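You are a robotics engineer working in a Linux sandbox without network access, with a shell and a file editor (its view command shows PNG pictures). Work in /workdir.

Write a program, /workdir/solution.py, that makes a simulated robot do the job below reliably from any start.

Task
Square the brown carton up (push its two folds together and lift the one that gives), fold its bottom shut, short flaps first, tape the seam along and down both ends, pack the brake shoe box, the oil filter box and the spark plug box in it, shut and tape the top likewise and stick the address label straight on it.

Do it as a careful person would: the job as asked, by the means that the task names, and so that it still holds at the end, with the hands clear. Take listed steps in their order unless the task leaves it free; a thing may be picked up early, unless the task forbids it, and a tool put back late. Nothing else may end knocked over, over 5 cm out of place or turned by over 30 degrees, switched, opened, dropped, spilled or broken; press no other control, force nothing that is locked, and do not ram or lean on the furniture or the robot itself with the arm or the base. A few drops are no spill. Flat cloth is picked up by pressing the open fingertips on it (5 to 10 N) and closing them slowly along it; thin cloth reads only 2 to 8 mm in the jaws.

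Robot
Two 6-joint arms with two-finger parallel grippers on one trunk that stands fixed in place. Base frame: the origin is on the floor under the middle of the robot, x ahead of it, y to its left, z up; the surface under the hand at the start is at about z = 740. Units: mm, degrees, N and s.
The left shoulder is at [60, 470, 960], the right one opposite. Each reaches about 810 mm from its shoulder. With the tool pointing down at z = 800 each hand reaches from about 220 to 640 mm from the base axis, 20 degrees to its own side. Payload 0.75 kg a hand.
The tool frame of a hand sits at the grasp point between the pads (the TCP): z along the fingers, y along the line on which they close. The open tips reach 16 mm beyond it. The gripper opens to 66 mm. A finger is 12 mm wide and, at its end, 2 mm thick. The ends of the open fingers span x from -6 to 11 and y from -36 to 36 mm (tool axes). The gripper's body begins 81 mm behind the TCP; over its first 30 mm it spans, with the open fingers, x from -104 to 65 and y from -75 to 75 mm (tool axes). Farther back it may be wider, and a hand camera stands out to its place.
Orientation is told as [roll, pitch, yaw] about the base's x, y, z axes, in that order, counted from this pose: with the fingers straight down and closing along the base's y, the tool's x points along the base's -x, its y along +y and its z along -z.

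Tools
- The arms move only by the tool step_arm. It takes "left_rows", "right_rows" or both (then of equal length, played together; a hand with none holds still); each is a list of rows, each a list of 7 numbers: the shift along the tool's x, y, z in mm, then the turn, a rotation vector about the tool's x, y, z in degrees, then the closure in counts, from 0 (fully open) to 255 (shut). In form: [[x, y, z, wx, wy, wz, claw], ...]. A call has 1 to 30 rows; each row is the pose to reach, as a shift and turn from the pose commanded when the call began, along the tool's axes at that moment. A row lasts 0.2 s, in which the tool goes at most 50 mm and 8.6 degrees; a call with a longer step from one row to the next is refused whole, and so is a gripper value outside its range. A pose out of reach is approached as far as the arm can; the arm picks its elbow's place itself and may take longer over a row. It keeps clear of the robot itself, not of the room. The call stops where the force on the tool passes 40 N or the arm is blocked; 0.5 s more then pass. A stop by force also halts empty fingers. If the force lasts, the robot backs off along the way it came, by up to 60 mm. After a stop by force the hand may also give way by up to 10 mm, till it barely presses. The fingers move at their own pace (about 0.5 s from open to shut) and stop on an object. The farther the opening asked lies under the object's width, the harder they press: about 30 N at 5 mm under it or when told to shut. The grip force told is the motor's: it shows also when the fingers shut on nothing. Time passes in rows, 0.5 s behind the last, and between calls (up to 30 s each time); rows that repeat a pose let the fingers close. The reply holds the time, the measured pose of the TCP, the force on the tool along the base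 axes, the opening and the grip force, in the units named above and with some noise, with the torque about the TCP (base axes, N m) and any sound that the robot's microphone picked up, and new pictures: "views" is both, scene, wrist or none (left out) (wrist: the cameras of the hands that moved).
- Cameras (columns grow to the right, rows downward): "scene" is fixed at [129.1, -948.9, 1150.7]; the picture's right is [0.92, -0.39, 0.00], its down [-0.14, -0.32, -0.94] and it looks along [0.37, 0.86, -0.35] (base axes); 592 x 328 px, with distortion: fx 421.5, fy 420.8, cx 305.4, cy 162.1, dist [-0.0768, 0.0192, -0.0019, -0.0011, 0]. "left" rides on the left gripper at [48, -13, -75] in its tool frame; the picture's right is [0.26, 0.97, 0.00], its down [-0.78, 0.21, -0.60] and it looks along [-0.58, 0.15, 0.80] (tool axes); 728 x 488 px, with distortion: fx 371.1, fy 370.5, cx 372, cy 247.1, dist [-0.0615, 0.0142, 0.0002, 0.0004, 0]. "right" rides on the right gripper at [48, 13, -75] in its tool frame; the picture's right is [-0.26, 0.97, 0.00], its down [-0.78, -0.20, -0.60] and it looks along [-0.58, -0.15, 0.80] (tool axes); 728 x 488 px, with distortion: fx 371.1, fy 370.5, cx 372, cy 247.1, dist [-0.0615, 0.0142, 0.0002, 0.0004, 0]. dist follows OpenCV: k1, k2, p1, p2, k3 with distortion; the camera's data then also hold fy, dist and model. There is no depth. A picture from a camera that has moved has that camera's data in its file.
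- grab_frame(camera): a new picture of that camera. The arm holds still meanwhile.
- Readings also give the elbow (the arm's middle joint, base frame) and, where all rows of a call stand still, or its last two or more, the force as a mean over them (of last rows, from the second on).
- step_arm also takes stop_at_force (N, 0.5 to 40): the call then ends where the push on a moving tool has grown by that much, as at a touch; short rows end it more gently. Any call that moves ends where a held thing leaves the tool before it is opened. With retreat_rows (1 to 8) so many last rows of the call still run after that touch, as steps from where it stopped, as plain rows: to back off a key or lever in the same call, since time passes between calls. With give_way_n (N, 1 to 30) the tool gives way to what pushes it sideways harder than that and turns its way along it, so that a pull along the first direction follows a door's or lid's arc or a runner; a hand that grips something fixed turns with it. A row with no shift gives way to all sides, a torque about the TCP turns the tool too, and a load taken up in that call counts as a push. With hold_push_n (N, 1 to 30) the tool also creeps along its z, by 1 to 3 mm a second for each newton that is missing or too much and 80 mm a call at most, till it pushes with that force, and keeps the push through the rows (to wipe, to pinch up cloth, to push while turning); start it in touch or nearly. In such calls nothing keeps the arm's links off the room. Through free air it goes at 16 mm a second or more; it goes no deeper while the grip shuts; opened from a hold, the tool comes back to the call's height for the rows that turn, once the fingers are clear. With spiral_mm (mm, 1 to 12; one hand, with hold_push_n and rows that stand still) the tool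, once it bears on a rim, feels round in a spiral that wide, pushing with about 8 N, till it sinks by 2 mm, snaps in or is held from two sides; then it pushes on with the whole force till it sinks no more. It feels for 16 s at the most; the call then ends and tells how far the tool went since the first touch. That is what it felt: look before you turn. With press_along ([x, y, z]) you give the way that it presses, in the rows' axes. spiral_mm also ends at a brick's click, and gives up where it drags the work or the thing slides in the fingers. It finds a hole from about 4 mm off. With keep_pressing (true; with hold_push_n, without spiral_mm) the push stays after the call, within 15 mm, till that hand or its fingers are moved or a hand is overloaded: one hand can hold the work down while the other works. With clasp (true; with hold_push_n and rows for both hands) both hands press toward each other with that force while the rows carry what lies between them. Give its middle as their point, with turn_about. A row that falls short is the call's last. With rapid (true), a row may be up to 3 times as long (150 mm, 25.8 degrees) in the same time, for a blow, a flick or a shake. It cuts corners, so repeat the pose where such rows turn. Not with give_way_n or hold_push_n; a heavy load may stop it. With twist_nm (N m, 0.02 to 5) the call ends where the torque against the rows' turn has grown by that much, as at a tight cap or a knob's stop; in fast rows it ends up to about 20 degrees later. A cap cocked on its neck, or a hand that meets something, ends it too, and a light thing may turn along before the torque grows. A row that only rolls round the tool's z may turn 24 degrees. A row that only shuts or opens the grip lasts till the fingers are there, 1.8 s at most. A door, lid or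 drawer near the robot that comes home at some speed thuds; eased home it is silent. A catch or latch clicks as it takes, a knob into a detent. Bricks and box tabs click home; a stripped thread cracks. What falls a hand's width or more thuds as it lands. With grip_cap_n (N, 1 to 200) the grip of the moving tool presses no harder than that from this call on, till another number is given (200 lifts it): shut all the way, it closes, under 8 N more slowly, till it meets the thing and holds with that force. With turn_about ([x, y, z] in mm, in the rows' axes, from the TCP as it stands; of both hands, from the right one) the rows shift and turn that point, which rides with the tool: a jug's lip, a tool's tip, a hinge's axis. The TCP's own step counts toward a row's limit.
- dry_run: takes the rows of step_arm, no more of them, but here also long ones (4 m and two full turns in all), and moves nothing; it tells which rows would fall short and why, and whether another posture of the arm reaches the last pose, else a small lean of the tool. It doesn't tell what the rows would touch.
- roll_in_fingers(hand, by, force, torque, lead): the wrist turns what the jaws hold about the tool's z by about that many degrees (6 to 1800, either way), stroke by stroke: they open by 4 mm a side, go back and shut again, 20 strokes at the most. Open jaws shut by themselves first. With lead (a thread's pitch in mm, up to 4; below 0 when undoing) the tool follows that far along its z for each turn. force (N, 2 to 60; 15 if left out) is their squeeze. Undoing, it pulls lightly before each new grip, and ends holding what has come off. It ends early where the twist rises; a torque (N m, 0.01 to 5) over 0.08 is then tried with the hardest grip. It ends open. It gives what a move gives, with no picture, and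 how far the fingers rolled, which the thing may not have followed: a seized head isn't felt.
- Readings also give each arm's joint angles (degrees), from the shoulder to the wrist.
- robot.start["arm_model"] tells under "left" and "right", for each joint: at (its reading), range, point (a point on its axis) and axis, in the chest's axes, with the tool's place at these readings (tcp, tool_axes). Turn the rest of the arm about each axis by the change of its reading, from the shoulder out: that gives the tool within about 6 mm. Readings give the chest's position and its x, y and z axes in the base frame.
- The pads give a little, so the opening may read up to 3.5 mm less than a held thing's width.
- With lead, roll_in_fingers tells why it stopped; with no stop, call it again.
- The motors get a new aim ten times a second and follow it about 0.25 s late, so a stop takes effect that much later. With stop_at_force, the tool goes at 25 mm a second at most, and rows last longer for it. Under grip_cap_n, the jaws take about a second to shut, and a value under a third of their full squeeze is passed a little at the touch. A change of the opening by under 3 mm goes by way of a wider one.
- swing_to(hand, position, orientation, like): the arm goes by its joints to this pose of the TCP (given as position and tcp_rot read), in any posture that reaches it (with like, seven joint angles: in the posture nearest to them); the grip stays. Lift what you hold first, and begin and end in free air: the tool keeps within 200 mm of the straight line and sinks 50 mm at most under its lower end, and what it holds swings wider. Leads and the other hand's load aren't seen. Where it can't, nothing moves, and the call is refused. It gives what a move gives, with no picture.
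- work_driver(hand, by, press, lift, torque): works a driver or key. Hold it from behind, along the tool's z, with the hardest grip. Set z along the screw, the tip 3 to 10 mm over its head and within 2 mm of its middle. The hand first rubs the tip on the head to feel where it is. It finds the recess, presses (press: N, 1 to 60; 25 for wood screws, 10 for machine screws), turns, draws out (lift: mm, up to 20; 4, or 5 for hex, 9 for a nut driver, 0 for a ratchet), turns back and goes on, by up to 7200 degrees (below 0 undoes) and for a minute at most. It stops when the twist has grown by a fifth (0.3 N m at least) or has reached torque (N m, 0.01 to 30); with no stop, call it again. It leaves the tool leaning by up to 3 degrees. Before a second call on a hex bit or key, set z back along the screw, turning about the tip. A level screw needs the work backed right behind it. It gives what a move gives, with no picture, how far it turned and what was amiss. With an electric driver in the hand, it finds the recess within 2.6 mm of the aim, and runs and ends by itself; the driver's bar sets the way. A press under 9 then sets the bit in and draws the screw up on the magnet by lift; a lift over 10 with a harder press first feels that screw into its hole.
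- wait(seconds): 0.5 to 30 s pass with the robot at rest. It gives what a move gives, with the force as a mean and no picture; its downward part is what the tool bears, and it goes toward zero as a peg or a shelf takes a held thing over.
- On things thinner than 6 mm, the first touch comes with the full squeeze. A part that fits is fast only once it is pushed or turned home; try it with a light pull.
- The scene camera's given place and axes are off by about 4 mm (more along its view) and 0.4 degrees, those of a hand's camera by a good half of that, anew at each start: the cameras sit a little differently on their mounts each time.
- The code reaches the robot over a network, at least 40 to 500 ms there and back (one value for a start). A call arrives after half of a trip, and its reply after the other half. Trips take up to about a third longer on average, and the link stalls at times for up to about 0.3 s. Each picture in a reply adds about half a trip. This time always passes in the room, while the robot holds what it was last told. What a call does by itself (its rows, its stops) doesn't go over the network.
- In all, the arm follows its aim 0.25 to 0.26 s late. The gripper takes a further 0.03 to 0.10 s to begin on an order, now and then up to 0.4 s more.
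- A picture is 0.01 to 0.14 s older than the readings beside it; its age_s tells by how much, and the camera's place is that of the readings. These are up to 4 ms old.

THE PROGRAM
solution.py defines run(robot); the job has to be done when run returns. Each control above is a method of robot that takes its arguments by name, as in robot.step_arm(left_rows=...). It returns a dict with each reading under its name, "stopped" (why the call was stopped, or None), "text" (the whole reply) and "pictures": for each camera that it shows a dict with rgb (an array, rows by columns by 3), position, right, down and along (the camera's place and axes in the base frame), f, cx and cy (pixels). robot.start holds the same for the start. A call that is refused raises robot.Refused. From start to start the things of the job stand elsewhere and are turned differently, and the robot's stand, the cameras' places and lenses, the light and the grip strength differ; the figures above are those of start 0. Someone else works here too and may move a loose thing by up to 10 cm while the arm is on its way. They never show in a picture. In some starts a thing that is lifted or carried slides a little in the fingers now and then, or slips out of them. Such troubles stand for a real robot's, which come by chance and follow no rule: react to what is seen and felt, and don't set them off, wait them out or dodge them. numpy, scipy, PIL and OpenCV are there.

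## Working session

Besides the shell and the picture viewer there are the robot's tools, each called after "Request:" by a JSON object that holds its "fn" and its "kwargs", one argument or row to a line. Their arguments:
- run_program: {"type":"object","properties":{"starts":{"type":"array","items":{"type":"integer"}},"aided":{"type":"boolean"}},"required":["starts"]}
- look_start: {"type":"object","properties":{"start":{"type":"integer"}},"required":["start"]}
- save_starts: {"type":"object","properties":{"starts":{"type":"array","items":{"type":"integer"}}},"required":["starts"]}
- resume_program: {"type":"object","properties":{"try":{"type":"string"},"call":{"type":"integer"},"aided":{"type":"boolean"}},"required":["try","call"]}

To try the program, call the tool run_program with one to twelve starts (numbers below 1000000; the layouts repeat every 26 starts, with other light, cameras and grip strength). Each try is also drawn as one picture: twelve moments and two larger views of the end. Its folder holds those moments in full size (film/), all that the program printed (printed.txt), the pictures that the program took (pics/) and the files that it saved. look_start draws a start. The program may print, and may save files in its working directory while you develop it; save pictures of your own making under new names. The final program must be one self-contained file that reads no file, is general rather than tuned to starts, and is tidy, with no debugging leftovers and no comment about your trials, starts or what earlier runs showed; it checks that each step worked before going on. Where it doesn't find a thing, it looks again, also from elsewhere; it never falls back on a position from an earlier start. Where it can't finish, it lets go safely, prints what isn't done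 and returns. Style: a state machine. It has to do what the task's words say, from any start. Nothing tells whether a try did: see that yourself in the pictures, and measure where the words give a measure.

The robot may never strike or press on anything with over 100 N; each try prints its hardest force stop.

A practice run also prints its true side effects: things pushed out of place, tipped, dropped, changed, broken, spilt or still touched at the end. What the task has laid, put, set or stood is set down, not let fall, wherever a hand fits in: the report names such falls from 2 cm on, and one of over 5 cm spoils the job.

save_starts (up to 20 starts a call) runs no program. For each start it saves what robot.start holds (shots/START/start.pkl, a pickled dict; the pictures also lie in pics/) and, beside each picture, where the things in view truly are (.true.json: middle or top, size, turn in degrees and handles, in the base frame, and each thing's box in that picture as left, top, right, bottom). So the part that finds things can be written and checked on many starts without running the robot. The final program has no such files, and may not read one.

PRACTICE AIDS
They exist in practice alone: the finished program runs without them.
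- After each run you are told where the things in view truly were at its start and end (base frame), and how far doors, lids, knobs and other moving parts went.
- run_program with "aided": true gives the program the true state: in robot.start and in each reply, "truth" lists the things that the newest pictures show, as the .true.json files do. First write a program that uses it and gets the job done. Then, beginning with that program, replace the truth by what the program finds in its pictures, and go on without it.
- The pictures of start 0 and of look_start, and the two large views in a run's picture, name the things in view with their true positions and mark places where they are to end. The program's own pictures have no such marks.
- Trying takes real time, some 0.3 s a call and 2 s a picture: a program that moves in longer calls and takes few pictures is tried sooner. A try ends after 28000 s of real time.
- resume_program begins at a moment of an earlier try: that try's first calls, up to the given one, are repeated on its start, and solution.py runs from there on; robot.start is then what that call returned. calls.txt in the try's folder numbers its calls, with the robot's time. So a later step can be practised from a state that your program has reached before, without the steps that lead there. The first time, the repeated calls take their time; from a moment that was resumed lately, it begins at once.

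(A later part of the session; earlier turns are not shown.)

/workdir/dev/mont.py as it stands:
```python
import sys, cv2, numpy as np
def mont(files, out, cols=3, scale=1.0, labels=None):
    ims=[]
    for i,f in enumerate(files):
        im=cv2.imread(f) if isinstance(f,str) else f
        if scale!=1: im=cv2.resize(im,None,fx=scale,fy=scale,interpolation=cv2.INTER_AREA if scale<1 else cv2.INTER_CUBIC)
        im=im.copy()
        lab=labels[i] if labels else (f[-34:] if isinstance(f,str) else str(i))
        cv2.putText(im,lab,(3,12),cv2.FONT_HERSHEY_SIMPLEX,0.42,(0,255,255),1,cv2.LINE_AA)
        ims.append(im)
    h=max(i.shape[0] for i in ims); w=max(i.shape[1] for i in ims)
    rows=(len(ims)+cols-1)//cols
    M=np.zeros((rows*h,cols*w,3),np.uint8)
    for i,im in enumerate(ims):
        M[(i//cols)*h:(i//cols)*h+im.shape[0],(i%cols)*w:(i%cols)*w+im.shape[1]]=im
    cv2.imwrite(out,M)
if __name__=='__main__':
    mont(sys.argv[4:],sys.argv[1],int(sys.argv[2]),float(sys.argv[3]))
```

```bash
cd /workdir; cat fin/eye.py dev/lib.py dev/t_survey.py dev/lay.py
```

```text
# Joint angles from which the hands' cameras see the table from many sides.
SURVEY = {'left': [(14, 7, 119, -52, 70, -62), (-9, 10, 116, -58, 50, -116), (-69, 24, 82, 14, 58, -107),
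                   (-45, 50, 37, 6, 110, 42), (-66, 50, 42, 31, 95, 127), (-67, 22, 96, 57, 34, 105)],
          'right': [(34, 28, 82, -33, 99, -70), (54, 42, 57, -37, 100, -98), (47, 47, 44, 3, 103, 91),
                    (62, 42, 49, -6, 85, 84), (36, 16, 113, 87, 24, 81), (-60, 7, 125, 49, 81, 19)]}
UNSEEN = [part((100, 900), (-900, 900), (TABLE, 830)), part((570, 900), (-550, 150), (TABLE, 1005))]

# How far the unknowns may be off. An arm: joints, camera (shift, turn), shoulder (shift, tilt). Then the fixed camera.
ARM_DOUBT, SCENE_DOUBT = [2.5] * 6 + [0.4] * 3 + [0.3] * 3 + [4, 3, 2, 0.35, 0.35], [4, 4, 7, 0.4, 0.4, 0.4]
UNKNOWNS = {'left': slice(0, 17), 'right': slice(17, 34), 'scene': slice(34, 40)}


class Eyes:
    """The three cameras, and what they tell about the robot's own errors."""

    def __init__(self, body):
        self.body, self.errors = body, np.zeros(40)
        self.mount, self.grey, self.clear = dict(CAMERA), {}, {}

    def look(self, camera):
        view = View(camera, self.body.call('grab_frame', camera=camera)['pictures'][camera])
        view.robot = solids([part((-400, 160), (-700, 700), (800, 833))])
        for hand, arm in self.body.arm.items():
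            if hand == camera:
                view.q, view.open = arm.bent(), arm.width > OPEN - 3
            else:
                view.robot += solids(arm.blocks())
        return self.prepare(view)

    def prepare(self, view):
        """Gives a picture its camera's true pose, its colours and the part that the fingers leave free."""
        view.T = self.place(view, self.errors[UNKNOWNS[view.camera]])
        view.colours, view.free = Colours(view.rgb, self.grey.get(view.camera)), np.zeros((view.h, view.w), np.float32)
        view.free[4:-4, 4:-4] = 1
        if view.camera in self.clear:
            view.free *= self.clear[view.camera] if view.open else self.beside_fingers([view])
        return view

    @staticmethod
    def beside_fingers(views):
        dark = (np.mean([view.colours['dark'] for view in views], 0) > 0.8).astype(np.uint8)
        dark[:100] = 0
        return 1 - cv2.dilate(cv2.morphologyEx(dark, cv2.MORPH_OPEN, np.ones((7, 7))), np.ones((9, 9)))

    @staticmethod
    def shoulder(hand, errors):
        return SHOULDER[hand] @ pose(errors[12:15], expm((*errors[15:17], 0)))

    def place(self, view, errors):
        if view.camera == 'scene':
            return view.told @ pose(errors[:3], expm(errors[3:]))
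        tool = fk(self.shoulder(view.camera, errors), view.q + errors[:6])
        return tool @ self.mount[view.camera] @ pose(errors[6:9], expm(errors[9:12]))

    def learn_cameras(self, views):
        """Each camera's colour cast and, for the hands, its place against the fingertips and their outline."""
        for camera in UNKNOWNS:
            own = [view for view in views if view.camera == camera]
            self.grey[camera] = np.median([view.colours.grey for view in own], 0)
            if camera in HANDS:
                self.mount[camera] = pose(camera_shift(camera, own)) @ CAMERA[camera]
                self.clear[camera] = self.beside_fingers(own)
        for view in views:
            self.prepare(view)

    def calibrate(self, views, things, reaches, spacing):
        """Fits the robot's errors and the things' places together, so that all pictures agree; gives the share that does."""
        first, count = dict(things), len(self.errors)
        shape = functools.lru_cache(64)(lambda name, *x: first[name].at(shifted(first[name].T, x)).shape())
        place = functools.lru_cache(64)(lambda view, *x: self.place(view, np.array(x)))
        fit = Fit(views, lambda x: sum((shape(name, *d) for name, d in zip(first, x[count:].reshape(-1, 3))), []),
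                  ARM_DOUBT * 2 + SCENE_DOUBT + [40, 40, 10] * len(first), (), reaches, spacing,
                  np.append(self.errors, np.zeros(3 * len(first))), lambda view, x: place(view, *x[UNKNOWNS[view.camera]]))
        self.errors = fit.x[:count]
        for name, d in zip(first, fit.x[count:].reshape(-1, 3)):
            things[name] = first[name].at(shifted(first[name].T, d))
        for hand, arm in self.body.arm.items():
            errors = self.errors[UNKNOWNS[hand]]
            arm.q = arm.q - arm.offset + errors[:6]
            arm.shoulder, arm.offset = self.shoulder(hand, errors), errors[:6]
            arm.goal = fk(arm.shoulder, arm.q)
        return fit.support


def locate(views, thing, around=(), radius=0.0, turns_tried=(0,), step=8.0):
    """The thing where the pictures show it, within a radius of where it is thought to be, and the fit that says so."""
    def shapes(start):
        return lambda x: start.at(shifted(start.T, x)).shape()

    if radius:
        thing = thing.at(shifted(thing.T, hunt(views, shapes(thing), radius, turns_tried, around, step)))
    fit = Fit(views, shapes(thing), [20, 20, 10], around, spacing=4.0)
    return thing.at(shifted(thing.T, fit.x)), fit


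def find_box(views, box, around=(), barred=(), level=TABLE):
    middle = thickest(views, box.colour, level + box.size[2], box.size[1] + 10, barred)
    return locate(views, box.at(pose((*middle, level))), around, 32, range(0, 180, 15), 5)


def find_gun(views):
    roll = thickest(views, 'tape', TABLE + 53, 100)
    tries = [locate(views, GUN.at(pose((*roll, TABLE), rz(yaw)) @ pose((-40, -8, 0))), (), 60, (-20, -10, 0, 10, 20))
             for yaw in (0, 45, -45)]
    return max(tries, key=lambda found: found[1].count)


def find_feeder(views):
    middles = itertools.product((480, 620), (-60, 80, 220))
    tries = [locate(views, FEEDER.at(pose((*middle, TABLE), rz(-90))), (), 100, range(-40, 41, 10)) for middle in middles]
    return max(tries, key=lambda found: found[1].count * found[1].support)


def find_leaflet(views, around):
    """The leaflet, from the straight edge beyond which the table turns brighter."""
    along, best = np.linspace(-200, 200, 26), (-np.inf, None)
    middles = np.array(list(itertools.product(np.arange(500, 860, 3.0), np.arange(-330, 0, 60.0), [TABLE])))
    for yaw in range(-20, 21, 2):
        line, score = middles[:, None] + along[:, None] * rz(yaw)[:, 1], np.zeros(len(middles))
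        for view in views:
            near, far = (view.project(line + side * 5 * rz(yaw)[:, 0]) for side in (-1, 1))
            light, paper = view.colours.light, view.colours['paper'] * view.free
            rise = np.log((sample(light, far) + 0.01) / (sample(light, near) + 0.01))
            score += (np.clip(rise / 0.15, -1, 1) * sample(paper, far) * sample(paper, near)).sum(1)
        if score.max() > best[0]:
            best = (score.max(), LEAFLET.at(pose(middles[score.argmax()], rz(yaw))))
    return best[1] if best[0] > 8 else None


def fit_carton(views, carton, around, radius=0.0):
    """The carton's place, squareness and open flaps as the pictures show them."""
    flat = carton.shear < 10
    loose = [] if flat else [flap for flap, angle in carton.flaps.items() if angle < 70 and flap[1] * carton.T[2, 1] > -0.5]

    def built(x):
        flaps = {flap: carton.flaps[flap] + turn for flap, turn in zip(loose, x[4:])}
        return carton.but(shifted(carton.T, x), carton.shear + x[3], flaps).over_table()

    def shape(x):
        return solids(built(x).blocks(), 'card+tape')

    if radius:
        shift = hunt(views, lambda x: shape(np.append(x, 0)), radius, range(-40, 41, 10), around, 10)
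        carton = carton.but(T=shifted(carton.T, shift))
    fit = Fit(views, shape, [25, 25, 10, 0.5 if flat else 4] + [8] * len(loose), around, (30, 18, 10, 6, 4), 7.0)
    return built(fit.x), fit


def fit_hold(view, tool, width, hold, doubt):
    """How the gun sits in the right hand, from that hand's picture."""
    view.free = np.ones((view.h, view.w), np.float32)
    for side in (-1, 1):
        finger = [(x, side * (width / 2 + y), z) for x, y, z in ((9, 2, 16), (-2, 0, 16), (27, 30, -45), (27, 9, -45), (-20, 9, -45))]
        cv2.fillConvexPoly(view.free, cv2.convexHull(view.project(apply(tool, finger)).astype(np.int32)), 0)

    def shape(x):
        return GUN.at(tool @ gun_in_hand(hold + x)).shape()

    starts = [vec(0, 0, 0, hang, play) * np.array(doubt) for hang in (0, -1, 1) for play in (0, -1, 1)]
    fit = max((Fit([view], shape, doubt, (), (40, 25, 14, 8, 5), 1.5, start) for start in starts), key=lambda fit: fit.count)
    return hold + fit.x, fit
import sys,pickle,glob,os,time
sys.path.insert(0,'/workdir/dev')
from mont import mont
for f in 'kin vis geo pln mot per obj cal eye'.split(): exec(compile(open(f'/workdir/fin/{f}.py').read(),f,'exec'))
np.set_printoptions(suppress=True, precision=1, linewidth=200)
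def err(T,U,per=360):
    d=T[:2,3]-U[:2,3]; return f"{d[0]:5.1f}{d[1]:5.1f}{wrap(logm(T[:3,:3]@U[:3,:3].T)[2],per):5.1f}"
def overlay(v,shape,s=1,around=()):
    im=cv2.resize(v.rgb[...,::-1],None,fx=s,fy=s,interpolation=cv2.INTER_CUBIC).copy()
    dot=lambda p,c:cv2.circle(im,tuple(int(a) for a in ((p+.5)*s-.5)*8),8,c,-1,cv2.LINE_AA,3)
    for p in v.project(outline(v,shape,list(around),2)[2]):
        if abs(p).max()<2000: dot(p,(255,0,0))
    m=Match(v,shape,list(around),5,4)
    for p in (m.px if len(m.part) else []): dot(p,(0,255,0))
    return im
def old_views(d,E):
    out=[]
    for o in pickle.load(open(d+'/views.pkl','rb')):
        v=View.__new__(View); v.__dict__.update(o); v.keen=0.4 if v.camera=='scene' else 1
        v.robot=solids([part((-400,160),(-700,700),(800,833))])
        for h,(T,w) in v.arms.items():
            if h!=v.camera: v.robot+=solids(hand_blocks(T,w)+link_blocks(SHOULDER[h],ik(SHOULDER[h],T)))
            else: a=E.body.arm[h]; a.q_read=v.q_read; v.q=a.bent(); v.open=w>63
        out.append(E.prepare(v))
    return out
class FakeRobot:
    def __init__(s,n=11): s.start=pickle.load(open(f'/workdir/shots/{n}/start.pkl','rb'))
def true_poses(T):
    P=lambda t,off=0:pose([*t['centre'][:2],740],rz(t['yaw']))@pose([off,0,0])
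    return {n:P(T[k],75 if k=='brown carton' else 0) for k,n in (('brown carton','carton'),('red tape gun','tape gun'),('label feeder',)*2,('leaflet',)*2,*((b,b) for b in BOXES)) if k in T}
exec(open('/workdir/dev/lib.py').read())
for d in sorted(glob.glob('/workdir/runs/051_*')):
    if len(sys.argv)>1 and d.split('start')[1] not in sys.argv[1:]: continue
    t0=time.time(); E=Eyes(Body(FakeRobot())); V=old_views(d,E); U=true_poses(pickle.load(open(d+'/truth.pkl','rb')))
    E.learn_cameras(V)
    th={'carton':locate(V[-1:],FLAT.at(pose((*thickest(V,'card',748,240),740),rz(-60))),(),80,range(-90,90,10),12)[0]}
    E.calibrate(V,th,(70,45,25,14),14); t1=time.time(); S={}
    th['tape gun'],S['tape gun']=find_gun(V); th['label feeder'],S['label feeder']=find_feeder(V); t2=time.time()
    for n,b in BOXES.items(): th[n],S[n]=find_box(V,b,(),[(th['tape gun'].T[:3,3],200)])
    sup=E.calibrate(V,th,(20,12,8,5,3,3),7); t3=time.time(); L=find_leaflet(V,[])
    print(d[-2:],*[f"|{n[0]}{err(t.T,U[n],90 if 'oil' in n else 180) if n in U else ''} {locate(V,t)[1].support*100:.0f}" for n,t in th.items()],f'{sup:.2f}','L',L and L.T[:2,3],L and 'leaflet' in U and err(L.T,U['leaflet']@pose((0,-96,0),rz(90))),np.diff([t0,t1,t2,t3,time.time()]).round())
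    pickle.dump((E.errors,E.mount,E.grey,E.clear),open(f'/tmp/eye{d.split("start")[1]}.pkl','wb'))
if len(sys.argv)==2: mont([overlay(V[i],sum((t.shape() for t in th.values()),[]),1.2) for i in (2,3,10,11)],"/workdir/view/a.png",2,1)
import json,pickle
exec(open('/workdir/dev/tools.py').read())
def truth(n):
    T={}
    for c in ('left','right','scene'):
        d=json.load(open(f'/workdir/shots/{n}/pics/000_{c}.true.json'))
        for t in (d if isinstance(d,list) else d['things']): T[t['name']]=t
    if 'brown carton' not in T:
        t=T['brown carton back wall']; p,c=vec(*t['pivot']),vec(*t['centre']); X=unit((p-c)*[1,1,0])
        T['brown carton']=dict(centre=list((c-150*X).round()),yaw=round(math.degrees(math.atan2(X[1],X[0]))))
    return T
def rect(c,yaw,x0,x1,y0,y1): return apply(pose([c[0],c[1],0],rz(yaw)),[[x0,y0,0],[x1,y0,0],[x1,y1,0],[x0,y1,0]])[:,:2]
if __name__=='__main__':
  ims=[]
  for n in range(26):
    T=truth(n); S=pickle.load(open(f'/workdir/shots/{n}/start.pkl','rb'))
    s=0.27
    gy,gx=np.meshgrid(np.arange(500,-850,-1/s),np.arange(900,50,-1/s))
    v=View(S['pictures']['scene']); uv=v.project(np.stack([gx,gy,np.full_like(gx,740)],-1)).astype(np.float32)
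    im=cv2.remap(v.rgb[...,::-1],uv[...,0],uv[...,1],cv2.INTER_LINEAR).copy()
    px=lambda P:np.int32(np.stack([(500-P[:,1])*s,(900-P[:,0])*s],-1))
    for k,t in T.items():
        if k=='brown carton': P=rect(t['centre'],t['yaw'],-110,260,-127,127)
        elif 'size' in t and 'centre' in t and 'label' != k[-5:]: a,b_=t['size'][:2]; P=rect(t['centre'],t['yaw'],-a/2,a/2,-b_/2,b_/2)
        else: continue
        cv2.polylines(im,[px(P)],True,(255,0,0),1)
    for y in (470,-470): cv2.circle(im,tuple(int(a) for a in px(np.array([[60,y]]))[0]),int(600*s),(0,255,0),1)
    cv2.line(im,(0,int(740*s)),(999,int(740*s)),(0,0,255),1)
    ims.append(im); g=T.get('red tape gun'); c=T['brown carton']
    0 and print(n,c['centre'][:2],c['yaw'],g and (g['centre'][:2],g['yaw']),T['label feeder']['centre'][:2] if 'label feeder' in T else None)
  mont(ims,'/workdir/view/a.png',5,1.0)
```

```bash
cd /workdir/dev; cat xs.py xc.py xf.py
```

```text
DZ = dict(left=0, right=-2.9)
def cframe(b):
    b.look(); t = b.truth['brown carton']
    return pose([t['centre'][0], t['centre'][1], 740], rz(t['yaw']))
def gaps(b, W=None):
    W = b.things() if W is None else W
    print('     gaps', [round(Room(h, W, b.arm[h].width, 30).gap(b.arm[h].q)) for h in HANDS])
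def square(b, C, top=118, yl=-22):
    def L(t, x, z, y=yl): return C @ tip([x, y, z], ry(-t) @ -EZ, EY, (-1.5, 0, 15))
    def Rr(t, x, z, y=-4): return C @ tip([x, y, z - 2.9], ry(t) @ -EZ, -EY, (-1.5, 0, 15))
    def arc(th, rho=150, s=0):
        f = vec(110, 0, 3.5) + ry(-th) @ vec(rho, 0, -(150 - rho) / 4)
        return Rr(min(32 + th * .4, 58), f[0] - s, f[2])
    def larc(th, rho, t):
        f = vec(-110, 0, 3.5) + ry(-th) @ vec(rho, 0, 3.5)
        return L(t, f[0], f[2], -12)
    W = b.things() + Carton.lying(C, 2).blocks()
    b.travel('left', L(25, -122, 30), W, grip=70); b.travel('right', Rr(32, 272, 30), W)
    b.move(left=L(25, -118, 4.5), right=Rr(32, 268, 8.7), speed=5); b.settle(*HANDS, within=0.6); b.show('down')
    s = 16
    b.move(left=L(25, -110 + s, 4.5, yl - 6), right=Rr(32, 260 - s, 8.7, -8), speed=4); b.show('squeeze')
    b.move(right=[Rr(32, 260 - s - up * up / 300, 8.7 + up, -8) for up in (20, 45)], speed=4); b.show('up'); b.look()
    b.move(left=[L(25, -100, 4.5), L(35, -105, 5), L(43, -109, 5)], right=[arc(30, 150, 10), arc(42, 148, 5), arc(54, 142, 2)], speed=6, turn=3); b.show('54'); b.look()
    b.move(left=L(43, -113, 5), right=[arc(th, 140) for th in np.linspace(60, 86, 6)], speed=8); b.show('86'); b.look()
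    b.move(left=[L(43, -121, 8), L(52, -121, 58, -12), larc(88, 55, 52)], speed=8); b.show('left up'); b.look()
    for a in ((92, 98, 104), (108, 113, top)):
        b.move(left=[larc(th, 55, 52) for th in a], right=[arc(th, 140) for th in a], speed=6); b.show(f'{a[-1]}'); b.look(); gaps(b)
    a = np.linspace(top, 88, 6)
    b.move(left=[pose(-C[:3, 0] * (top - th) * 0.9) @ larc(th, 55, 52) for th in a], right=[pose(C[:3, 0] * (top - th) * 0.5) @ arc(th, 140) for th in a], speed=6); b.show('back'); b.look()
    b.wait(5); b.look(); b.carton()

def clasp(T, hand, ang, tilt, gap=0.0, y=0.0, cam=1):
    n = EX if hand == 'left' else -EX
    w = rx(ang) @ EZ; a = math.radians(tilt)
    z = n * math.cos(a) - w * math.sin(a); x = -cam * (w * math.cos(a) + n * math.sin(a))
    R = np.column_stack([x, np.cross(z, x), z])
    return pose([0, 0, DZ[hand]]) @ T @ pose(-n * (113.5 + gap + 5 * abs(math.sin(a))) + y * EY - R @ vec(3.5, 0, 15), R)
def carry(T0, T1, n=12, over=14, ext=(127, 127)):
    out = []
    for s in np.linspace(0, 1, n + 1):
        T = blend(T0, T1, s)
        low = 78 * abs(T[2, 2]) + (ext[0] if T[2, 1] > 0 else ext[1]) * abs(T[2, 1])
        T[2, 3] = TABLE + low + over
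        out.append(T)
    return out
def turn_over(b, K, T1, tilts, force=6, ang=0, cam=dict(left=1, right=1), ext=(127, 127), grip=OPEN):
    W = b.things() + K.blocks()
    for h in HANDS: b.travel(h, clasp(K.T, h, ang, tilts[h][0], 22, cam=cam[h]), W, grip=grip)
    b.move(**{h: clasp(K.T, h, ang, tilts[h][0], 6, cam=cam[h]) for h in HANDS}, speed=8); b.settle(*HANDS); gaps(b)
    b.move(**{h: clasp(K.T, h, ang, tilts[h][0], 0, cam=cam[h]) for h in HANDS}, speed=3)
    b.move(press=dict(left=force * K.T[:3, 0], right=-force * K.T[:3, 0]), least=4); b.show('clasp'); b.look()
    P = carry(K.T, T1, ext=ext); n = len(P) - 1
    def at(h, T, s, gap=0): return clasp(T, h, ang, tilts[h][0] + s * (tilts[h][1] - tilts[h][0]), gap, cam=cam[h])
    for i, j in ((0, 1), (1, 7), (7, 13)):
        X = P[j - 1][:3, 0]
        b.move(**{h: [at(h, P[k], k / n) for k in range(i, j)] for h in HANDS}, press=dict(left=force * X, right=-force * X), speed=10, turn=4); b.show(f'carry {j}'); b.look(); b.carton()
    b.move(**{h: at(h, pose([0, 0, 2]) @ T1, 1) for h in HANDS}, speed=4); b.show('down'); b.look(); b.carton()
    b.move(press=dict(left=0 * EX, right=0 * EX), least=3)
    b.move(**{h: at(h, pose([0, 0, 2]) @ T1, 1, 25) for h in HANDS}, speed=5); b.show('free'); b.look()
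    return b.carton()
def slide(b, to, turn, squeeze=4.5):
    b.look(); K = b.carton(); W = b.things(); c = K.T[:3, 3]
    n = 1 + int(max(abs(turn) / 15, np.linalg.norm(vec(*to) - c[:2]) / 40))
    Ks = [K.but(T=pose([*(c[:2] + s * (vec(*to) - c[:2])), c[2]], rz(s * turn) @ K.T[:3, :3])) for s in np.linspace(0, 1, n + 1)]
    mid = K.but(T=pose(c, rz(turn / 2) @ K.T[:3, :3])); P, Q, F = {}, {}, {}
    for h, s in zip(HANDS, (1, -1)):
        side = max(SIDES, key=lambda a: s * mid.wall(a)[1, 2]); dz = vec(0, 0, DZ[h])
        def key(k, off, **m): w = k.wall(side); return pointing(w[:3, 3] + (1.5 + off) * w[:3, 2] + dz + 10 * EZ, W + k.blocks(), -w[:3, 2] - 0.5 * EZ, 60, **m)
        cost, P[h], Q[h] = choose(b.arm[h], [key(K, 20, touch=False)] + [key(k, 2) for k in Ks] + [key(Ks[-1], 20, touch=False)]); print(h, side, cost)
        F[h] = [-squeeze * k.wall(side)[:3, 2] for k in Ks]; b.arm[h].point = vec(3.5, 0, 15)
    for h in HANDS: assert b.travel(h, P[h][0], W + K.blocks(), q=Q[h], grip=SHUT)
    b.settle(*HANDS); b.move(**{h: P[h][1] for h in HANDS}, speed=5)
    b.move(**{h: P[h][1:-1] for h in HANDS}, press=F, speed=8); b.show('slid'); b.look(); b.carton()
    b.move(press={h: 0 * EX for h in HANDS}); b.move(**{h: P[h][-1] for h in HANDS}, speed=8); b.look(); b.carton(); print('   wanted', Ks[-1].T[:3, 3], Ks[-1].T[:3, 0] * 100)
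def flip(b, way=1, force=6):
    b.look(); K = b.carton(); W = b.things(); P, Q = {}, {}
    T1 = K.T @ pose(0 * EX, rx(180)); T1[2, 3] = TABLE + 52.3
    Ts = [K.T]
    for a in np.linspace(0, 180, 13):
        T = K.T @ pose(0 * EX, rx(way * a)); T[2, 3] = TABLE + 14 + 78 * abs(T[2, 2]) + (53 if T[2, 1] > 0 else 127) * abs(T[2, 1]); Ts.append(T)
    Ts.append(pose(2 * EZ) @ T1); A = np.arange(-48, 49, 6)
    for h, s in zip(HANDS, (1, -1)):
        side = max(('left', 'right'), key=lambda a: s * K.wall(a)[1, 2])
        def key(T, off, **m):
            k = K.but(T=T); w = pose([0, 0, DZ[h]]) @ k.wall(side); R = np.array([aim(-w[:3, 2], u * w[:3, 0]) @ ry(a) for u in (1, -1) for a in A]); sa = np.abs(np.sin(np.radians(np.tile(A, 2))))
            return Key(poses_at(w[:3, 3] + np.outer(1.5 + off + 5 * sa, w[:3, 2]), R, vec(3.5, 0, 15)), W + k.blocks(), 3 * sa ** 2, 66, **m)
        cost, P[h], Q[h] = choose(b.arm[h], [key(K.T, 22, touch=False)] + [key(T, 0) for T in Ts] + [key(Ts[-1], 22, touch=False)])
        print(h, side, cost, [round(math.degrees(math.acos(min(1, abs(p[:3, 2] @ K.T[:3, 0]))))) for p in P[h]])
    for h in HANDS: assert b.travel(h, P[h][0], W + K.blocks(), q=Q[h], grip=OPEN)
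    X = K.T[:3, 0] * np.sign(-K.T[1, 0])
    b.settle(*HANDS); b.move(**{h: P[h][1] for h in HANDS}, speed=4); b.move(press=dict(left=force * X, right=-force * X), least=4)
    for i, j in ((2, 7), (7, 11), (11, 15), (15, 16)):
        b.move(**{h: P[h][i:j] for h in HANDS}, speed=10 if j < 16 else 4, turn=4); b.show(f'flip {j}'); b.look(); b.carton()
    b.move(press={h: 0 * EX for h in HANDS}, least=3); b.move(**{h: P[h][-1] for h in HANDS}, speed=6); b.look(); b.carton()

def others(b, h):
    o = b.arm[HANDS[h == 'left']]
    return hand_blocks(o.goal, o.width) + link_blocks(o.hand, o.q)
def without(K, side, end):
    B = K.blocks(); i = SIDES.index(side) * 3 + 1 + (end > 0)
    return B[:i] + B[i + 1:]
def foldkeys(b, h, K, side, mate, end, top, r=55, x=0, extra=None):
    W = b.things(); a0 = max(K.flaps[side, end], K.flaps[mate, end], 0)
    keys = []; dz = vec(0, 0, DZ[h]); extra = extra or [[]] * 20
    def pt(a, r, off): return apply(K.flap(side, end, a), (x, r, 1.5 + off)) + dz
    def toward(a): return -unit(K.flap(side, end, a)[:3, 2] * 0.5 + EZ * 0.6)
    def Ka(a): return K.but(flaps={(side, end): a, (mate, end): a})
    keys.append(pointing(pt(a0, r, 20), W + K.blocks() + extra[0], toward(a0), 60, touch=False))
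    for a in np.linspace(a0, top, 2 + int((top - a0) / 20)):
        rr = r if a <= 90 else r - (a - 90) / 6
        keys.append(pointing(pt(a, rr, 1), W + extra[len(keys)] + (Ka(a).blocks() if a == top else without(Ka(a), side, end)), toward(a), 60))
    p = pt(top, rr, 1); p[2] = K.T[2, 3] + (50 + 25 if top > 100 else 50 + 60)
    keys.append(pointing(p, W + extra[len(keys)] + Ka(top * .66).blocks(), toward(top), 60))
    return keys
def fold(b, sides, end, top, r=55, xs=(0, 0), leave=True):
    b.look(); K = b.carton(); t0 = time.time(); P = {}; Q = {}; extra = None
    for h, side, mate, x in zip(HANDS, sides, sides[::-1], xs):
        cost, P[h], Q[h] = choose(b.arm[h], foldkeys(b, h, K, side, mate, end, top, r, x, extra))
        extra = [hand_blocks(T, 0) for T in P[h]]
        print('plan', side, round(cost, 1), f'{time.time() - t0:.1f}s', [(T[:3, 2] * 10).round() for T in P[h][::2]])
    for h in HANDS: b.travel(h, P[h][0], b.things() + K.blocks(), q=Q[h], grip=SHUT)
    b.settle(*HANDS); n = len(P['left'])
    for i, j in ((1, 3), (3, 5), (5, n - 1)):
        if j > i: b.move(**{h: P[h][i:j] for h in HANDS}, speed=6, turn=4); b.show(f'fold {j}'); b.look()
    b.carton()
    if leave: b.move(**{h: P[h][-1] for h in HANDS}, speed=10); b.look()
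def leaning(R, about_x=(0,), about_y=(0,), about_z=(0,)):
    return np.array([R @ rx(a) @ ry(b) @ rz(c) for a in about_x for b in about_y for c in about_z])
def shortkeys(b, h, K, side, end, r=54):
    W = b.things(); out = K.wall(side)[:3, 2]; dz = vec(0, 0, DZ[h]); keys = []; push = []
    R = np.concatenate([leaning(aim(-EZ, s * out), s * np.arange(0, 25, 6), range(-24, 25, 6)) for s in (1, -1)])
    inner = np.where(R[:, :, 1] @ out > 0, -1, 1)
    def key(p, width, blocks, upright=0, **k):
        k['cost'] = np.tile(upright * (R[:, :, 2] @ out / 0.2) ** 2, 3)
        point = np.column_stack([3.5 + 0 * inner, inner * (width / 2 + 1), 14 + 0 * inner])
        return Key(np.concatenate([poses_at(p + dz + x * K.wall(side)[:3, 0], R, point) for x in (-12, 0, 12)]), W + blocks, width=width, **k)
    def Ka(a):
        B = K.but(flaps={('left', end): a, ('right', end): a}).blocks(); i = SIDES.index(side) * 3 + 1 + (end > 0)
        return B[:i] + B[i + 1:]
    keys.append(key(apply(K.flap(side, end, 0), (0, r, 22)), 66, K.blocks(), touch=False)); push.append(0 * EX)
    for a in (0, 15, 35, 55, 75, 95):
        F = K.flap(side, end, a)
        keys.append(key(apply(F, (0, r, 2.5)), 66, Ka(a))); push.append(-F[:3, 2] * (3.5 if a else 0))
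    H = K.flap(side, end, 0)
    keys.append(key(apply(H, (0, -34, -52)), 66, Ka(125), 2)); push.append(-2 * EZ)
    keys.append(key(apply(H, (0, -36, -16)), 17, [], 4)); push.append(-2 * EZ)
    return keys, push
def shortflaps(b, end):
    b.look(); K = b.carton(); P = {}; Q = {}; F = {}; t0 = time.time()
    for h in HANDS:
        keys, F[h] = shortkeys(b, h, K, h, end)
        keys[-1].blocks = b.things() + [B for i, B in enumerate(K.blocks()) if i // 3 in (0, 2)]
        cost, P[h], Q[h] = choose(b.arm[h], keys)
        print('plan', h, round(cost, 1), f'{time.time() - t0:.1f}s', [(T[:3, 2] * 10).round() for T in P[h][::2]], [len(k.options(h, b.arm[h].offset)[0]) for k in keys])
    for h in HANDS: b.travel(h, P[h][0], b.things() + K.blocks(), q=Q[h], grip=OPEN)
    b.settle(*HANDS)
    for i, j in ((1, 4), (4, 7), (7, 8)):
        b.move(**{h: P[h][i:j] for h in HANDS}, press={h: F[h][i:j] for h in HANDS}, speed=7, turn=4); b.show(f'fold {j}'); b.look()
    b.move(**{h: P[h][8] for h in HANDS}, grips={h: opening(17) for h in HANDS}, speed=7, hold=2); b.show('pinch'); b.look(); b.carton()
    b.move(**{h: P[h][7] for h in HANDS}, grips={h: OPEN for h in HANDS}, speed=7, press={h: 0 * EX for h in HANDS})
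    b.move(**{h: [P[h][6], pose([0, 0, 25]) @ P[h][6]] for h in HANDS}, speed=10); b.look(); b.carton()
def longflaps(b, end, xl=10, xr=-35, r=60, f=4.5):
    b.look(); K = b.carton(); W = b.things(); P = {}; Q = {}; F = {}; extra = [[]] * 20
    A = (0, 15, 35, 55, 72, 90)
    for h, side, x in (('left', 'front', xl), ('right', 'back', xr)):
        dz = vec(0, 0, DZ[h]); keys = []; F[h] = [0 * EX]
        x = x * (K.flap(side, end)[:3, 0] @ K.T[:3, 0])
        def pt(a, r, off): return apply(K.flap(side, end, a), (x, r, 1.5 + off)) + dz
        def toward(a): return -unit(K.flap(side, end, a)[:3, 2] * 0.5 + EZ * 0.5 + K.wall(side)[:3, 2] * 0.3)
        def Ka(a): return K.but(flaps={('front', end): a, ('back', end): a})
        keys.append(pointing(pt(0, r, 20), W + K.blocks() + extra[0], toward(0), 60, touch=False))
        for a in A:
            keys.append(pointing(pt(a, r, 1), W + extra[len(keys)] + (Ka(a).blocks() if a == 90 else without(Ka(a), side, end)), toward(a), 60))
            F[h].append(-K.flap(side, end, a)[:3, 2] * (f if a else 0))
        if h == 'left':
            keys.append(pointing(pt(90, 77 + 12, 1), W + Ka(90).blocks(), toward(90), 60))
        cost, P[h], Q[h] = choose(b.arm[h], keys)
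        extra = [hand_blocks(T, 0) for T in P[h]]
        print('plan', side, round(cost, 1), [(T[:3, 2] * 10).round() for T in P[h][::2]])
    for h in HANDS: b.travel(h, P[h][0], W + K.blocks(), q=Q[h], grip=SHUT)
    b.settle(*HANDS)
    for i, j in ((1, 3), (3, 5), (5, 7)):
        b.move(**{h: P[h][i:j] for h in HANDS}, press={h: F[h][i:j] for h in HANDS}, speed=6, turn=4); b.show(f'fold {j}'); b.look()
    K = b.carton()
    b.move(left=P['left'][7], press=dict(left=-5 * EZ), speed=4); b.show('slide'); b.look(); b.carton()
    b.move(right=pose([0, 0, 60]) @ b.right.goal, press=dict(right=0 * EX), speed=8); b.show('off'); b.look(); b.carton()
```

```bash
cd /workdir/dev; cat xg.py; cat xb.py; cat e_a.py; cat dry.py; cat ck.py | cut -c1-300
```

```text
ROLLER = vec(142, -50, 29)
def gunpose(at, d, lean, n=EZ):
    """roller centre at `at`, travel direction d, handle leaning forward by lean"""
    x = -unit(n); y = -unit(d)
    return pose(at, np.column_stack([x, y, np.cross(x, y)]) @ rz(lean)) @ pose(-ROLLER)
def gunhold(b, g=None, look=True):
    """tool pose in gun frame, from truth"""
    if look: b.look()
    t = b.now['red tape gun']; A = inv(b.right.actual)
    c, h = apply(A, t['centre']), apply(A, t['handles'][0])
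    d = unit(c - h); beta = math.degrees(math.atan2(d[2], -d[0])); play = math.degrees(math.asin(d[1])) - 10.3
    G = (ry(-beta) @ DOWN).T @ rz(play); G = pose(c - G @ vec(0, 0, 29), G)
    H = inv(G); rol = apply(b.right.actual @ G, ROLLER)
    s = f'     gun beta {beta:.0f} play {play:.1f} tcp {H[:3, 3]}'
    if 'K' in b.__dict__: s += f' roller in K {apply(inv(b.K.T), rol)}'
    print(s)
    return H
def pickgun(b, G, g=-105, tilt=28):
    T = G @ pose([g, -19.5, 29], DOWN)
    b.move(right=pose([0,0,110]) @ T, grips=dict(right=60))
    b.move(right=T, speed=15); b.settle('right')
    b.grasp(right=SHUT); b.show('shut', ['right']); print(b.last['right_grasp_force'])
    b.right.load = (0.25, vec(0, 0, 0))
    b.move(right=G @ pose([g + 60, -19.5, 355 + g], ry(-tilt * .7) @ DOWN), speed=10)
    b.right.load = (0.46, vec(0, 0, 110))
    b.move(right=G @ pose([g + 80, -19.5, 435 + g], ry(-tilt) @ DOWN), speed=10); b.show('lifted', ['right'])
    return gunhold(b, g)
def gunblocks(b):
    G = b.right.goal @ inv(b.v['H'])
    return [block(G, (-153, -22), (-30, -9), (14, 44)), block(G, (-22, 94), (-46, 62), (0, 58)), block(G, (94, 154), (-62, -15), (0, 54))]
def peek(b, target, frm, h='left', more=[], dist=(200, 260), spread=40):
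    W = b.things() + b.K.blocks() + more + others(b, h)
    C = AXES @ CAMERA[h][:3, :3] @ rx(14); along = C[:, :, 2]
    off = np.degrees(np.arccos(np.clip(along @ -unit(frm), -1, 1))); k = off < spread
    P = np.concatenate([poses_at(0 * EX, AXES[k], CAMERA[h][:3, 3]) for d in dist])
    P[:, :3, 3] += np.concatenate([target - d * along[k] for d in dist])
    cost, T, q = choose(b.arm[h], [Key(P, W, np.tile(4 * (off[k] / spread) ** 2, len(dist)), 66, False)])
    print('peek', cost)
    assert b.travel(h, T[0], W, q=q, grip=OPEN); b.look(h)
def put_tip(b, h, p, n, f, toward=None, more=[], spread=60):
    K = b.K; W = b.things() + K.blocks() + more; dz = vec(0, 0, DZ[h]); toward = -n if toward is None else toward
    cost, P, q = choose(b.arm[h], [pointing(p + dz + 25 * n, W, toward, spread, touch=False), pointing(p + dz + n, W, toward, spread)])
    assert b.travel(h, P[0], W, q=q, grip=SHUT); b.settle(h); b.move(**{h: P[1]}, speed=5)
    if f: b.move(press={h: -f * n})
    return P
def lift_tip(b, h, P):
    b.move(press={h: 0 * EX}); b.move(**{h: P[0]}, speed=8)
def putgun(b, G):
    H = b.v['H']; beta = math.degrees(math.atan2((inv(H)[:3, :3] @ EX)[2], -(inv(H)[:3, :3] @ EX)[0]))
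    def at(phi, tilt, up=0):
        return G @ pose(vec(150, 0, up) + ry(phi) @ (vec(H[0, 3], -19.5, H[2, 3]) - vec(150, 0, 0)), ry(-tilt) @ DOWN)
    A = b.right.goal; B = at(70, beta - 70, 60); print(beta)
    b.move(right=[blend(A, B, s) for s in np.linspace(0, 1, 12)[1:]], speed=15); b.show('over', ['right'])
    b.move(right=at(70, beta - 70, 8), speed=8); b.show('nose', ['right']); gunhold(b)
    b.right.load = (0.25, 0 * EX)
    b.move(right=[at(p, (beta - 70) * p / 70) for p in np.linspace(70, 0, 10)], speed=10); b.show('laid', ['right']); b.look(); print(b.now['red tape gun'])
    b.right.load = (0, 0 * EX); b.grasp(right=60); b.move(right=pose([0, 0, 120]) @ b.right.goal); b.look(); print(b.now['red tape gun'])
import pickle, time, builtins, traceback
np.set_printoptions(suppress=True, precision=1, linewidth=220)
_out = open('out.txt', 'w')
def print(*a):
    builtins.print(*a, file=_out, flush=True)
DRY = False
CAL11 = dict(left=([-.31,-.06,.46,1.11,.28,2.14],[1.27,-1.16,-.7,-.22,-.1,-.1]), right=([1.24,.93,-.37,-3.44,-.1,-3.34],[1.56,.9,4.06,-.2,.14,.06]))
CK = None
class Proxy:
    def __init__(s, robot, body): s.r, s.b, s.start, s.Refused = robot, body, robot.start, robot.Refused
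    def __getattr__(s, name):
        def call(**k):
            s.b.snap(); return getattr(s.r, name)(**k)
        return call
class XB(Body):
    def snap(s):
        s.states[s.calls] = pickle.dumps(dict(arms={h: s.arm[h].__dict__ for h in HANDS}, truth=s.truth, now=s.now, calls=s.calls, v=s.v,
            K=getattr(s, 'K', Carton(np.eye(4))).__dict__, last={k: v for k, v in s.last.items() if k not in ('pictures', 'arm_model')}))
    def wait(s, t): s.note(s.robot.wait(seconds=t))
    def __init__(s, robot, cal=CAL11):
        s.states = {}; s.v = {}; robot = Proxy(robot, s)
        s.watch = ['brown carton']; s.truth = {}; s.now = {}; s.views = []; s.calls = 0; s.log = []
        super().__init__(robot)
        for h, (o, m) in (cal or {}).items():
            s.arm[h].offset = vec(*o); s.arm[h].mount = pose(m[:3], expm(m[3:])); s.arm[h].adopt()
        s.note(robot.start); s.calls = 0
        if CK:
            import base64, zlib
            c = pickle.loads(zlib.decompress(base64.b64decode(CK)))
            for h in HANDS: s.arm[h].__dict__.update(c['arms'][h])
            s.truth, s.now, s.calls, s.v = c['truth'], c['now'], c['calls'], c['v']; s.K = Carton(np.eye(4)); s.K.__dict__.update(c['K'])
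    def note(s, r):
        s.calls += 1
        if r.get('pictures'):
            s.now = {t['name'].replace('brown carton ', ''): t for t in r.get('truth', [])}
            s.truth.update(s.now)
        if r.get('stopped'): print('STOPPED', r['stopped'])
        for l in (r.get('text') or '').split('\n'):
            if l and not l.startswith(('t:', 'left', 'right', 'chest', 'stopped', 'picture', 'taken', 'stops so')) and s.calls > 1: print('TXT', l[:200])
        return super().note(r)
    def show(s, tag='', hs=HANDS):
        t = f"#{s.calls} {tag} t={s.last['t']:.0f}"
        for h in HANDS:
            a = s.arm[h]; s.log.append((h, ik(h, a.sent, a.q_read), a.q_read, a.force, np.array(s.last[h + '_wrist_torque']), a.weight(a.q_read)))
        for h in hs:
            a = s.arm[h]; A = a.actual
            t += f" | {h[0]} {A[:3,3].round()} e{A[:3,3]-a.goal[:3,3]} {logm(A[:3,:3]@a.goal[:3,:3].T)} F{a.force.round()} w{a.width}"
        print(t.replace('. ', ' ').replace('.]', ']').replace('  ', ' ').replace('  ', ' '))
    def angles(s):
        ang = ' '.join(f"{k[0]}{k.split()[1][0].upper()}={t['now']:.0f}" for k, t in sorted(s.now.items()) if 'now' in t and (abs(t['now']) > 1.5 and k != 'back wall'))
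        line = ang + ''.join(f" {k.split()[-1]}{[round(a) for a in t['centre']]} y{t['yaw']:.0f} t{t['tilt']}" for k, t in s.now.items() if k in s.watch)
        if line != getattr(s, 'line', ''): print('    ', line)
        s.line = line
    def look(s, camera='scene'):
        v = super().look(camera); v.truth = dict(s.now); v.call = s.calls; v.arms = {h: (s.arm[h].actual, s.arm[h].width) for h in HANDS}
        s.views.append(dict(v.__dict__)); s.angles(); return v
    def save(s):
        s.snap(); pickle.dump(s.states, open('states.pkl', 'wb'))
        pickle.dump(s.views, open('views.pkl', 'wb')); pickle.dump(s.log, open('log.pkl', 'wb'))
    def sync(s):
        for h in HANDS: s.swing(h, s.arm[h].goal)
    def carton(s):
        '''the model fitted to the truth of the parts in the last picture'''
        N = s.now; fl = {}; shear = getattr(s, 'K', Carton(np.eye(4))).shear
        old = getattr(s, 'K', None)
        if old: fl = dict(old.flaps)
        for k, t in N.items():
            w = k.split()
            if w[-1] == 'flap': fl[w[0], 1 if w[1] == 'top' else -1] = t['now']
            if w[-1] == 'wall': shear = 180 - t['now'] if w[0] == 'back' else t['now']
        K = Carton(np.eye(4), shear, fl); A, B = [], []
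        for k, t in N.items():
            w = k.split()
            if k == 'brown carton': A.append(K.wall('front')[:3, 3]); B.append(t['centre'])
            if w[-1] == 'wall': A.append(K.wall(w[0])[:3, 3]); B.append(t['centre'])
            if w[-1] == 'flap':
                F = K.flap(w[0], 1 if w[1] == 'top' else -1); A += [F[:3, 3], apply(F, (0, 38, 0))]; B += [t['pivot'], t['centre']]
        A, B = np.array(A), np.array(B, float)
        R = Rot.align_vectors(B - B.mean(0), A - A.mean(0))[0].as_matrix()
        K.T = pose(B.mean(0) - R @ A.mean(0), R); s.K = K
        res = np.abs(apply(K.T, A) - B).max()
        print('     K', K.T[:3, 3], 'X', (K.T[:3, 0] * 100).round(), 'Y', (K.T[:3, 1] * 100).round(), f'res {res:.1f}')
        return K
    def things(s):
        out = []
        for k, t in s.truth.items():
            if 'size' in t and 'centre' in t and k not in ('brown carton', 'address label', 'red tape gun'):
                out.append((pose(t['centre'], rz(t['yaw'])), np.array(t['size']) / 2))
        G = pose([464, -426, 740], rz(10))
        out += [block(G, (-153, -22), (-30, -9), (0, 44)), block(G, (-22, 94), (-46, 62), (0, 58)), block(G, (94, 154), (-62, -15), (0, 54))]
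        return out + [block(np.eye(4), (733, 926), (-310, 110), (740, 1005))]
def run(robot):
    b = XB(robot)
    try: exp(b)
    except Exception: print(traceback.format_exc())
    b.save()
def tip(p, z, y, off=(0,0,14)):
    R = aim(z, y); return pose(vec(*p) - R @ vec(*off), R)
def camat(b, h, pos, target, right, up=14):
    z = unit(vec(*target) - vec(*pos)); x = unit(vec(*right) - z*(z@vec(*right)))
    C = pose(pos, np.column_stack([x, np.cross(z, x), z]) @ rx(-up))
    return C @ inv(CAMERA[h])
def glide(b, h, T, q=None):
    a = b.arm[h]
    if q is None:
        q = ik(h, T, a.q)
        if slack(q) < 2: q = ik(h, T)
    n = max(1, int(np.abs(q - a.q).max() / 3))
    return b.move(**{h: [fk(h, a.q + (q - a.q) * (k + 1) / n) for k in range(n)]})
def exp(b):
    b.look(); K = b.carton(); W = b.things()
    d = K.T[:3, 0]; c = K.T[:3, 3] + 52.5 * EZ - 35 * np.cross(EZ, d)
    def at(x, z, t=25): return tip(c + (x - 57) * d + z * EZ, d * math.cos(math.radians(t)) - EZ * math.sin(math.radians(t)), EZ, (3.5, 0, 15))
    def rep(t): b.show(t); b.look(); print(b.now.get('address label'))
    P = put_tip(b, 'right', c + 15 * d, EZ, 8, toward=-EZ - d, more=others(b, 'right'), spread=40); rep('pressed')
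    for x in (8, 0, -10, -25, -50):
        b.move(left=at(x, 5), speed=4); rep(f'x {x}')
    lift_tip(b, 'right', P); rep('lifted')
    b.move(left=at(-80, 80), speed=10)
    peek(b, c, -EX + 0.3 * EZ + 0.2 * EY, 'left', dist=(150, 200))
    b.move(left=pose([0, 80, 80]) @ b.left.goal)
    P = put_tip(b, 'right', c - 42 * d, EZ, 8, toward=-EZ - d, more=others(b, 'right'), spread=40); rep('pressed'); lift_tip(b, 'right', P); rep('lifted')
    peek(b, c, -EX + 0.3 * EZ + 0.2 * EY, 'left', dist=(150, 200))
# kinematic dry run of an experiment build: dry.py [start]
import sys, os, pickle
src = open('/workdir/solution.py').read()
os.makedirs('/tmp/dry', exist_ok=True); os.chdir('/tmp/dry')
exec(src)
class Fake:
    class Refused(Exception): pass
    def __init__(s, n):
        s.start = pickle.load(open(f'/workdir/shots/{n}/start.pkl', 'rb'))
        import json
        tr = []
        for c in ('scene', 'left', 'right'):
            d = json.load(open(f'/workdir/shots/{n}/pics/000_{c}.true.json')); tr += d if isinstance(d, list) else d['things']
        s.start['truth'] = tr
        if CK:
            import base64, zlib
            c = pickle.loads(zlib.decompress(base64.b64decode(CK))); s.start.update(c['last']); s.start['truth'] = list(c['now'].values())
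        s.T = {h: read_pose(h, s.start) for h in HANDS}; s.q = {h: joints(h, s.start) for h in HANDS}; s.t = 0; s.w = dict(left=66, right=66)
        if CK: s.T = {h: c['arms'][h]['sent'] for h in HANDS}
    def reply(s, pics=False):
        r = dict(s.start); r['t'] = s.t; r['stopped'] = None; r['text'] = ''
        if not pics: r['pictures'] = {}
        for h in HANDS:
            r[h + '_position'] = s.T[h][:3, 3]; r[h + '_tcp_rot'] = to_rpy(s.T[h][:3, :3]); r[h + '_gripper_width'] = s.w[h]
            r[h + '_joint angles'] = np.insert(s.q[h] * SIGN[h], 2, 0)
        return r
    def step_arm(s, left_rows=None, right_rows=None, **o):
        for h, rows in (('left', left_rows), ('right', right_rows)):
            if rows:
                T0 = s.T[h]
                for r in rows:
                    s.T[h] = T0 @ pose(r[:3], expm(r[3:6])); q = ik(h, s.T[h], s.q[h]); s.q[h] = s.q[h] if q is None else q
                s.w[h] = 66 * (1 - rows[-1][6] / 255)
        s.t += 0.2 * len(left_rows or right_rows) + 1
        return s.reply()
    def swing_to(s, hand, position, orientation, like):
        s.T[hand] = pose(position, from_rpy(orientation)); s.q[hand] = np.delete(like, 2) * SIGN[hand]; return s.reply()
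    def grab_frame(s, camera): return s.reply(True)
    def wait(s, seconds): return s.reply()
def gunhold(b, g=0, look=0): return pose([-95, -19.5, 29], ry(-92) @ DOWN)
DRY = True
run(Fake(int(sys.argv[1]) if len(sys.argv) > 1 else 11))
t = open('out.txt').read()
builtins.print('DRY: ' + (('FAIL ' + (['']+[l for l in t.split('\n') if l.startswith('#')])[-1][:30] + '\n' + '\n'.join(t.strip().split('\n')[-4:])) if 'Traceback' in t else 'ok'))
# ck.py RUN CALL -> ck_state.py
import sys, pickle, glob, base64, zlib
d = glob.glob(f'/workdir/runs/{int(sys.argv[1]):03d}_*')[0]
st = pickle.load(open(d + '/states.pkl', 'rb'))[int(sys.argv[2])]
open('/workdir/dev/ck_state.py', 'w').write('\nCK = %r\n' % base64.b64encode(zlib.compress(st)))
print(d)
```

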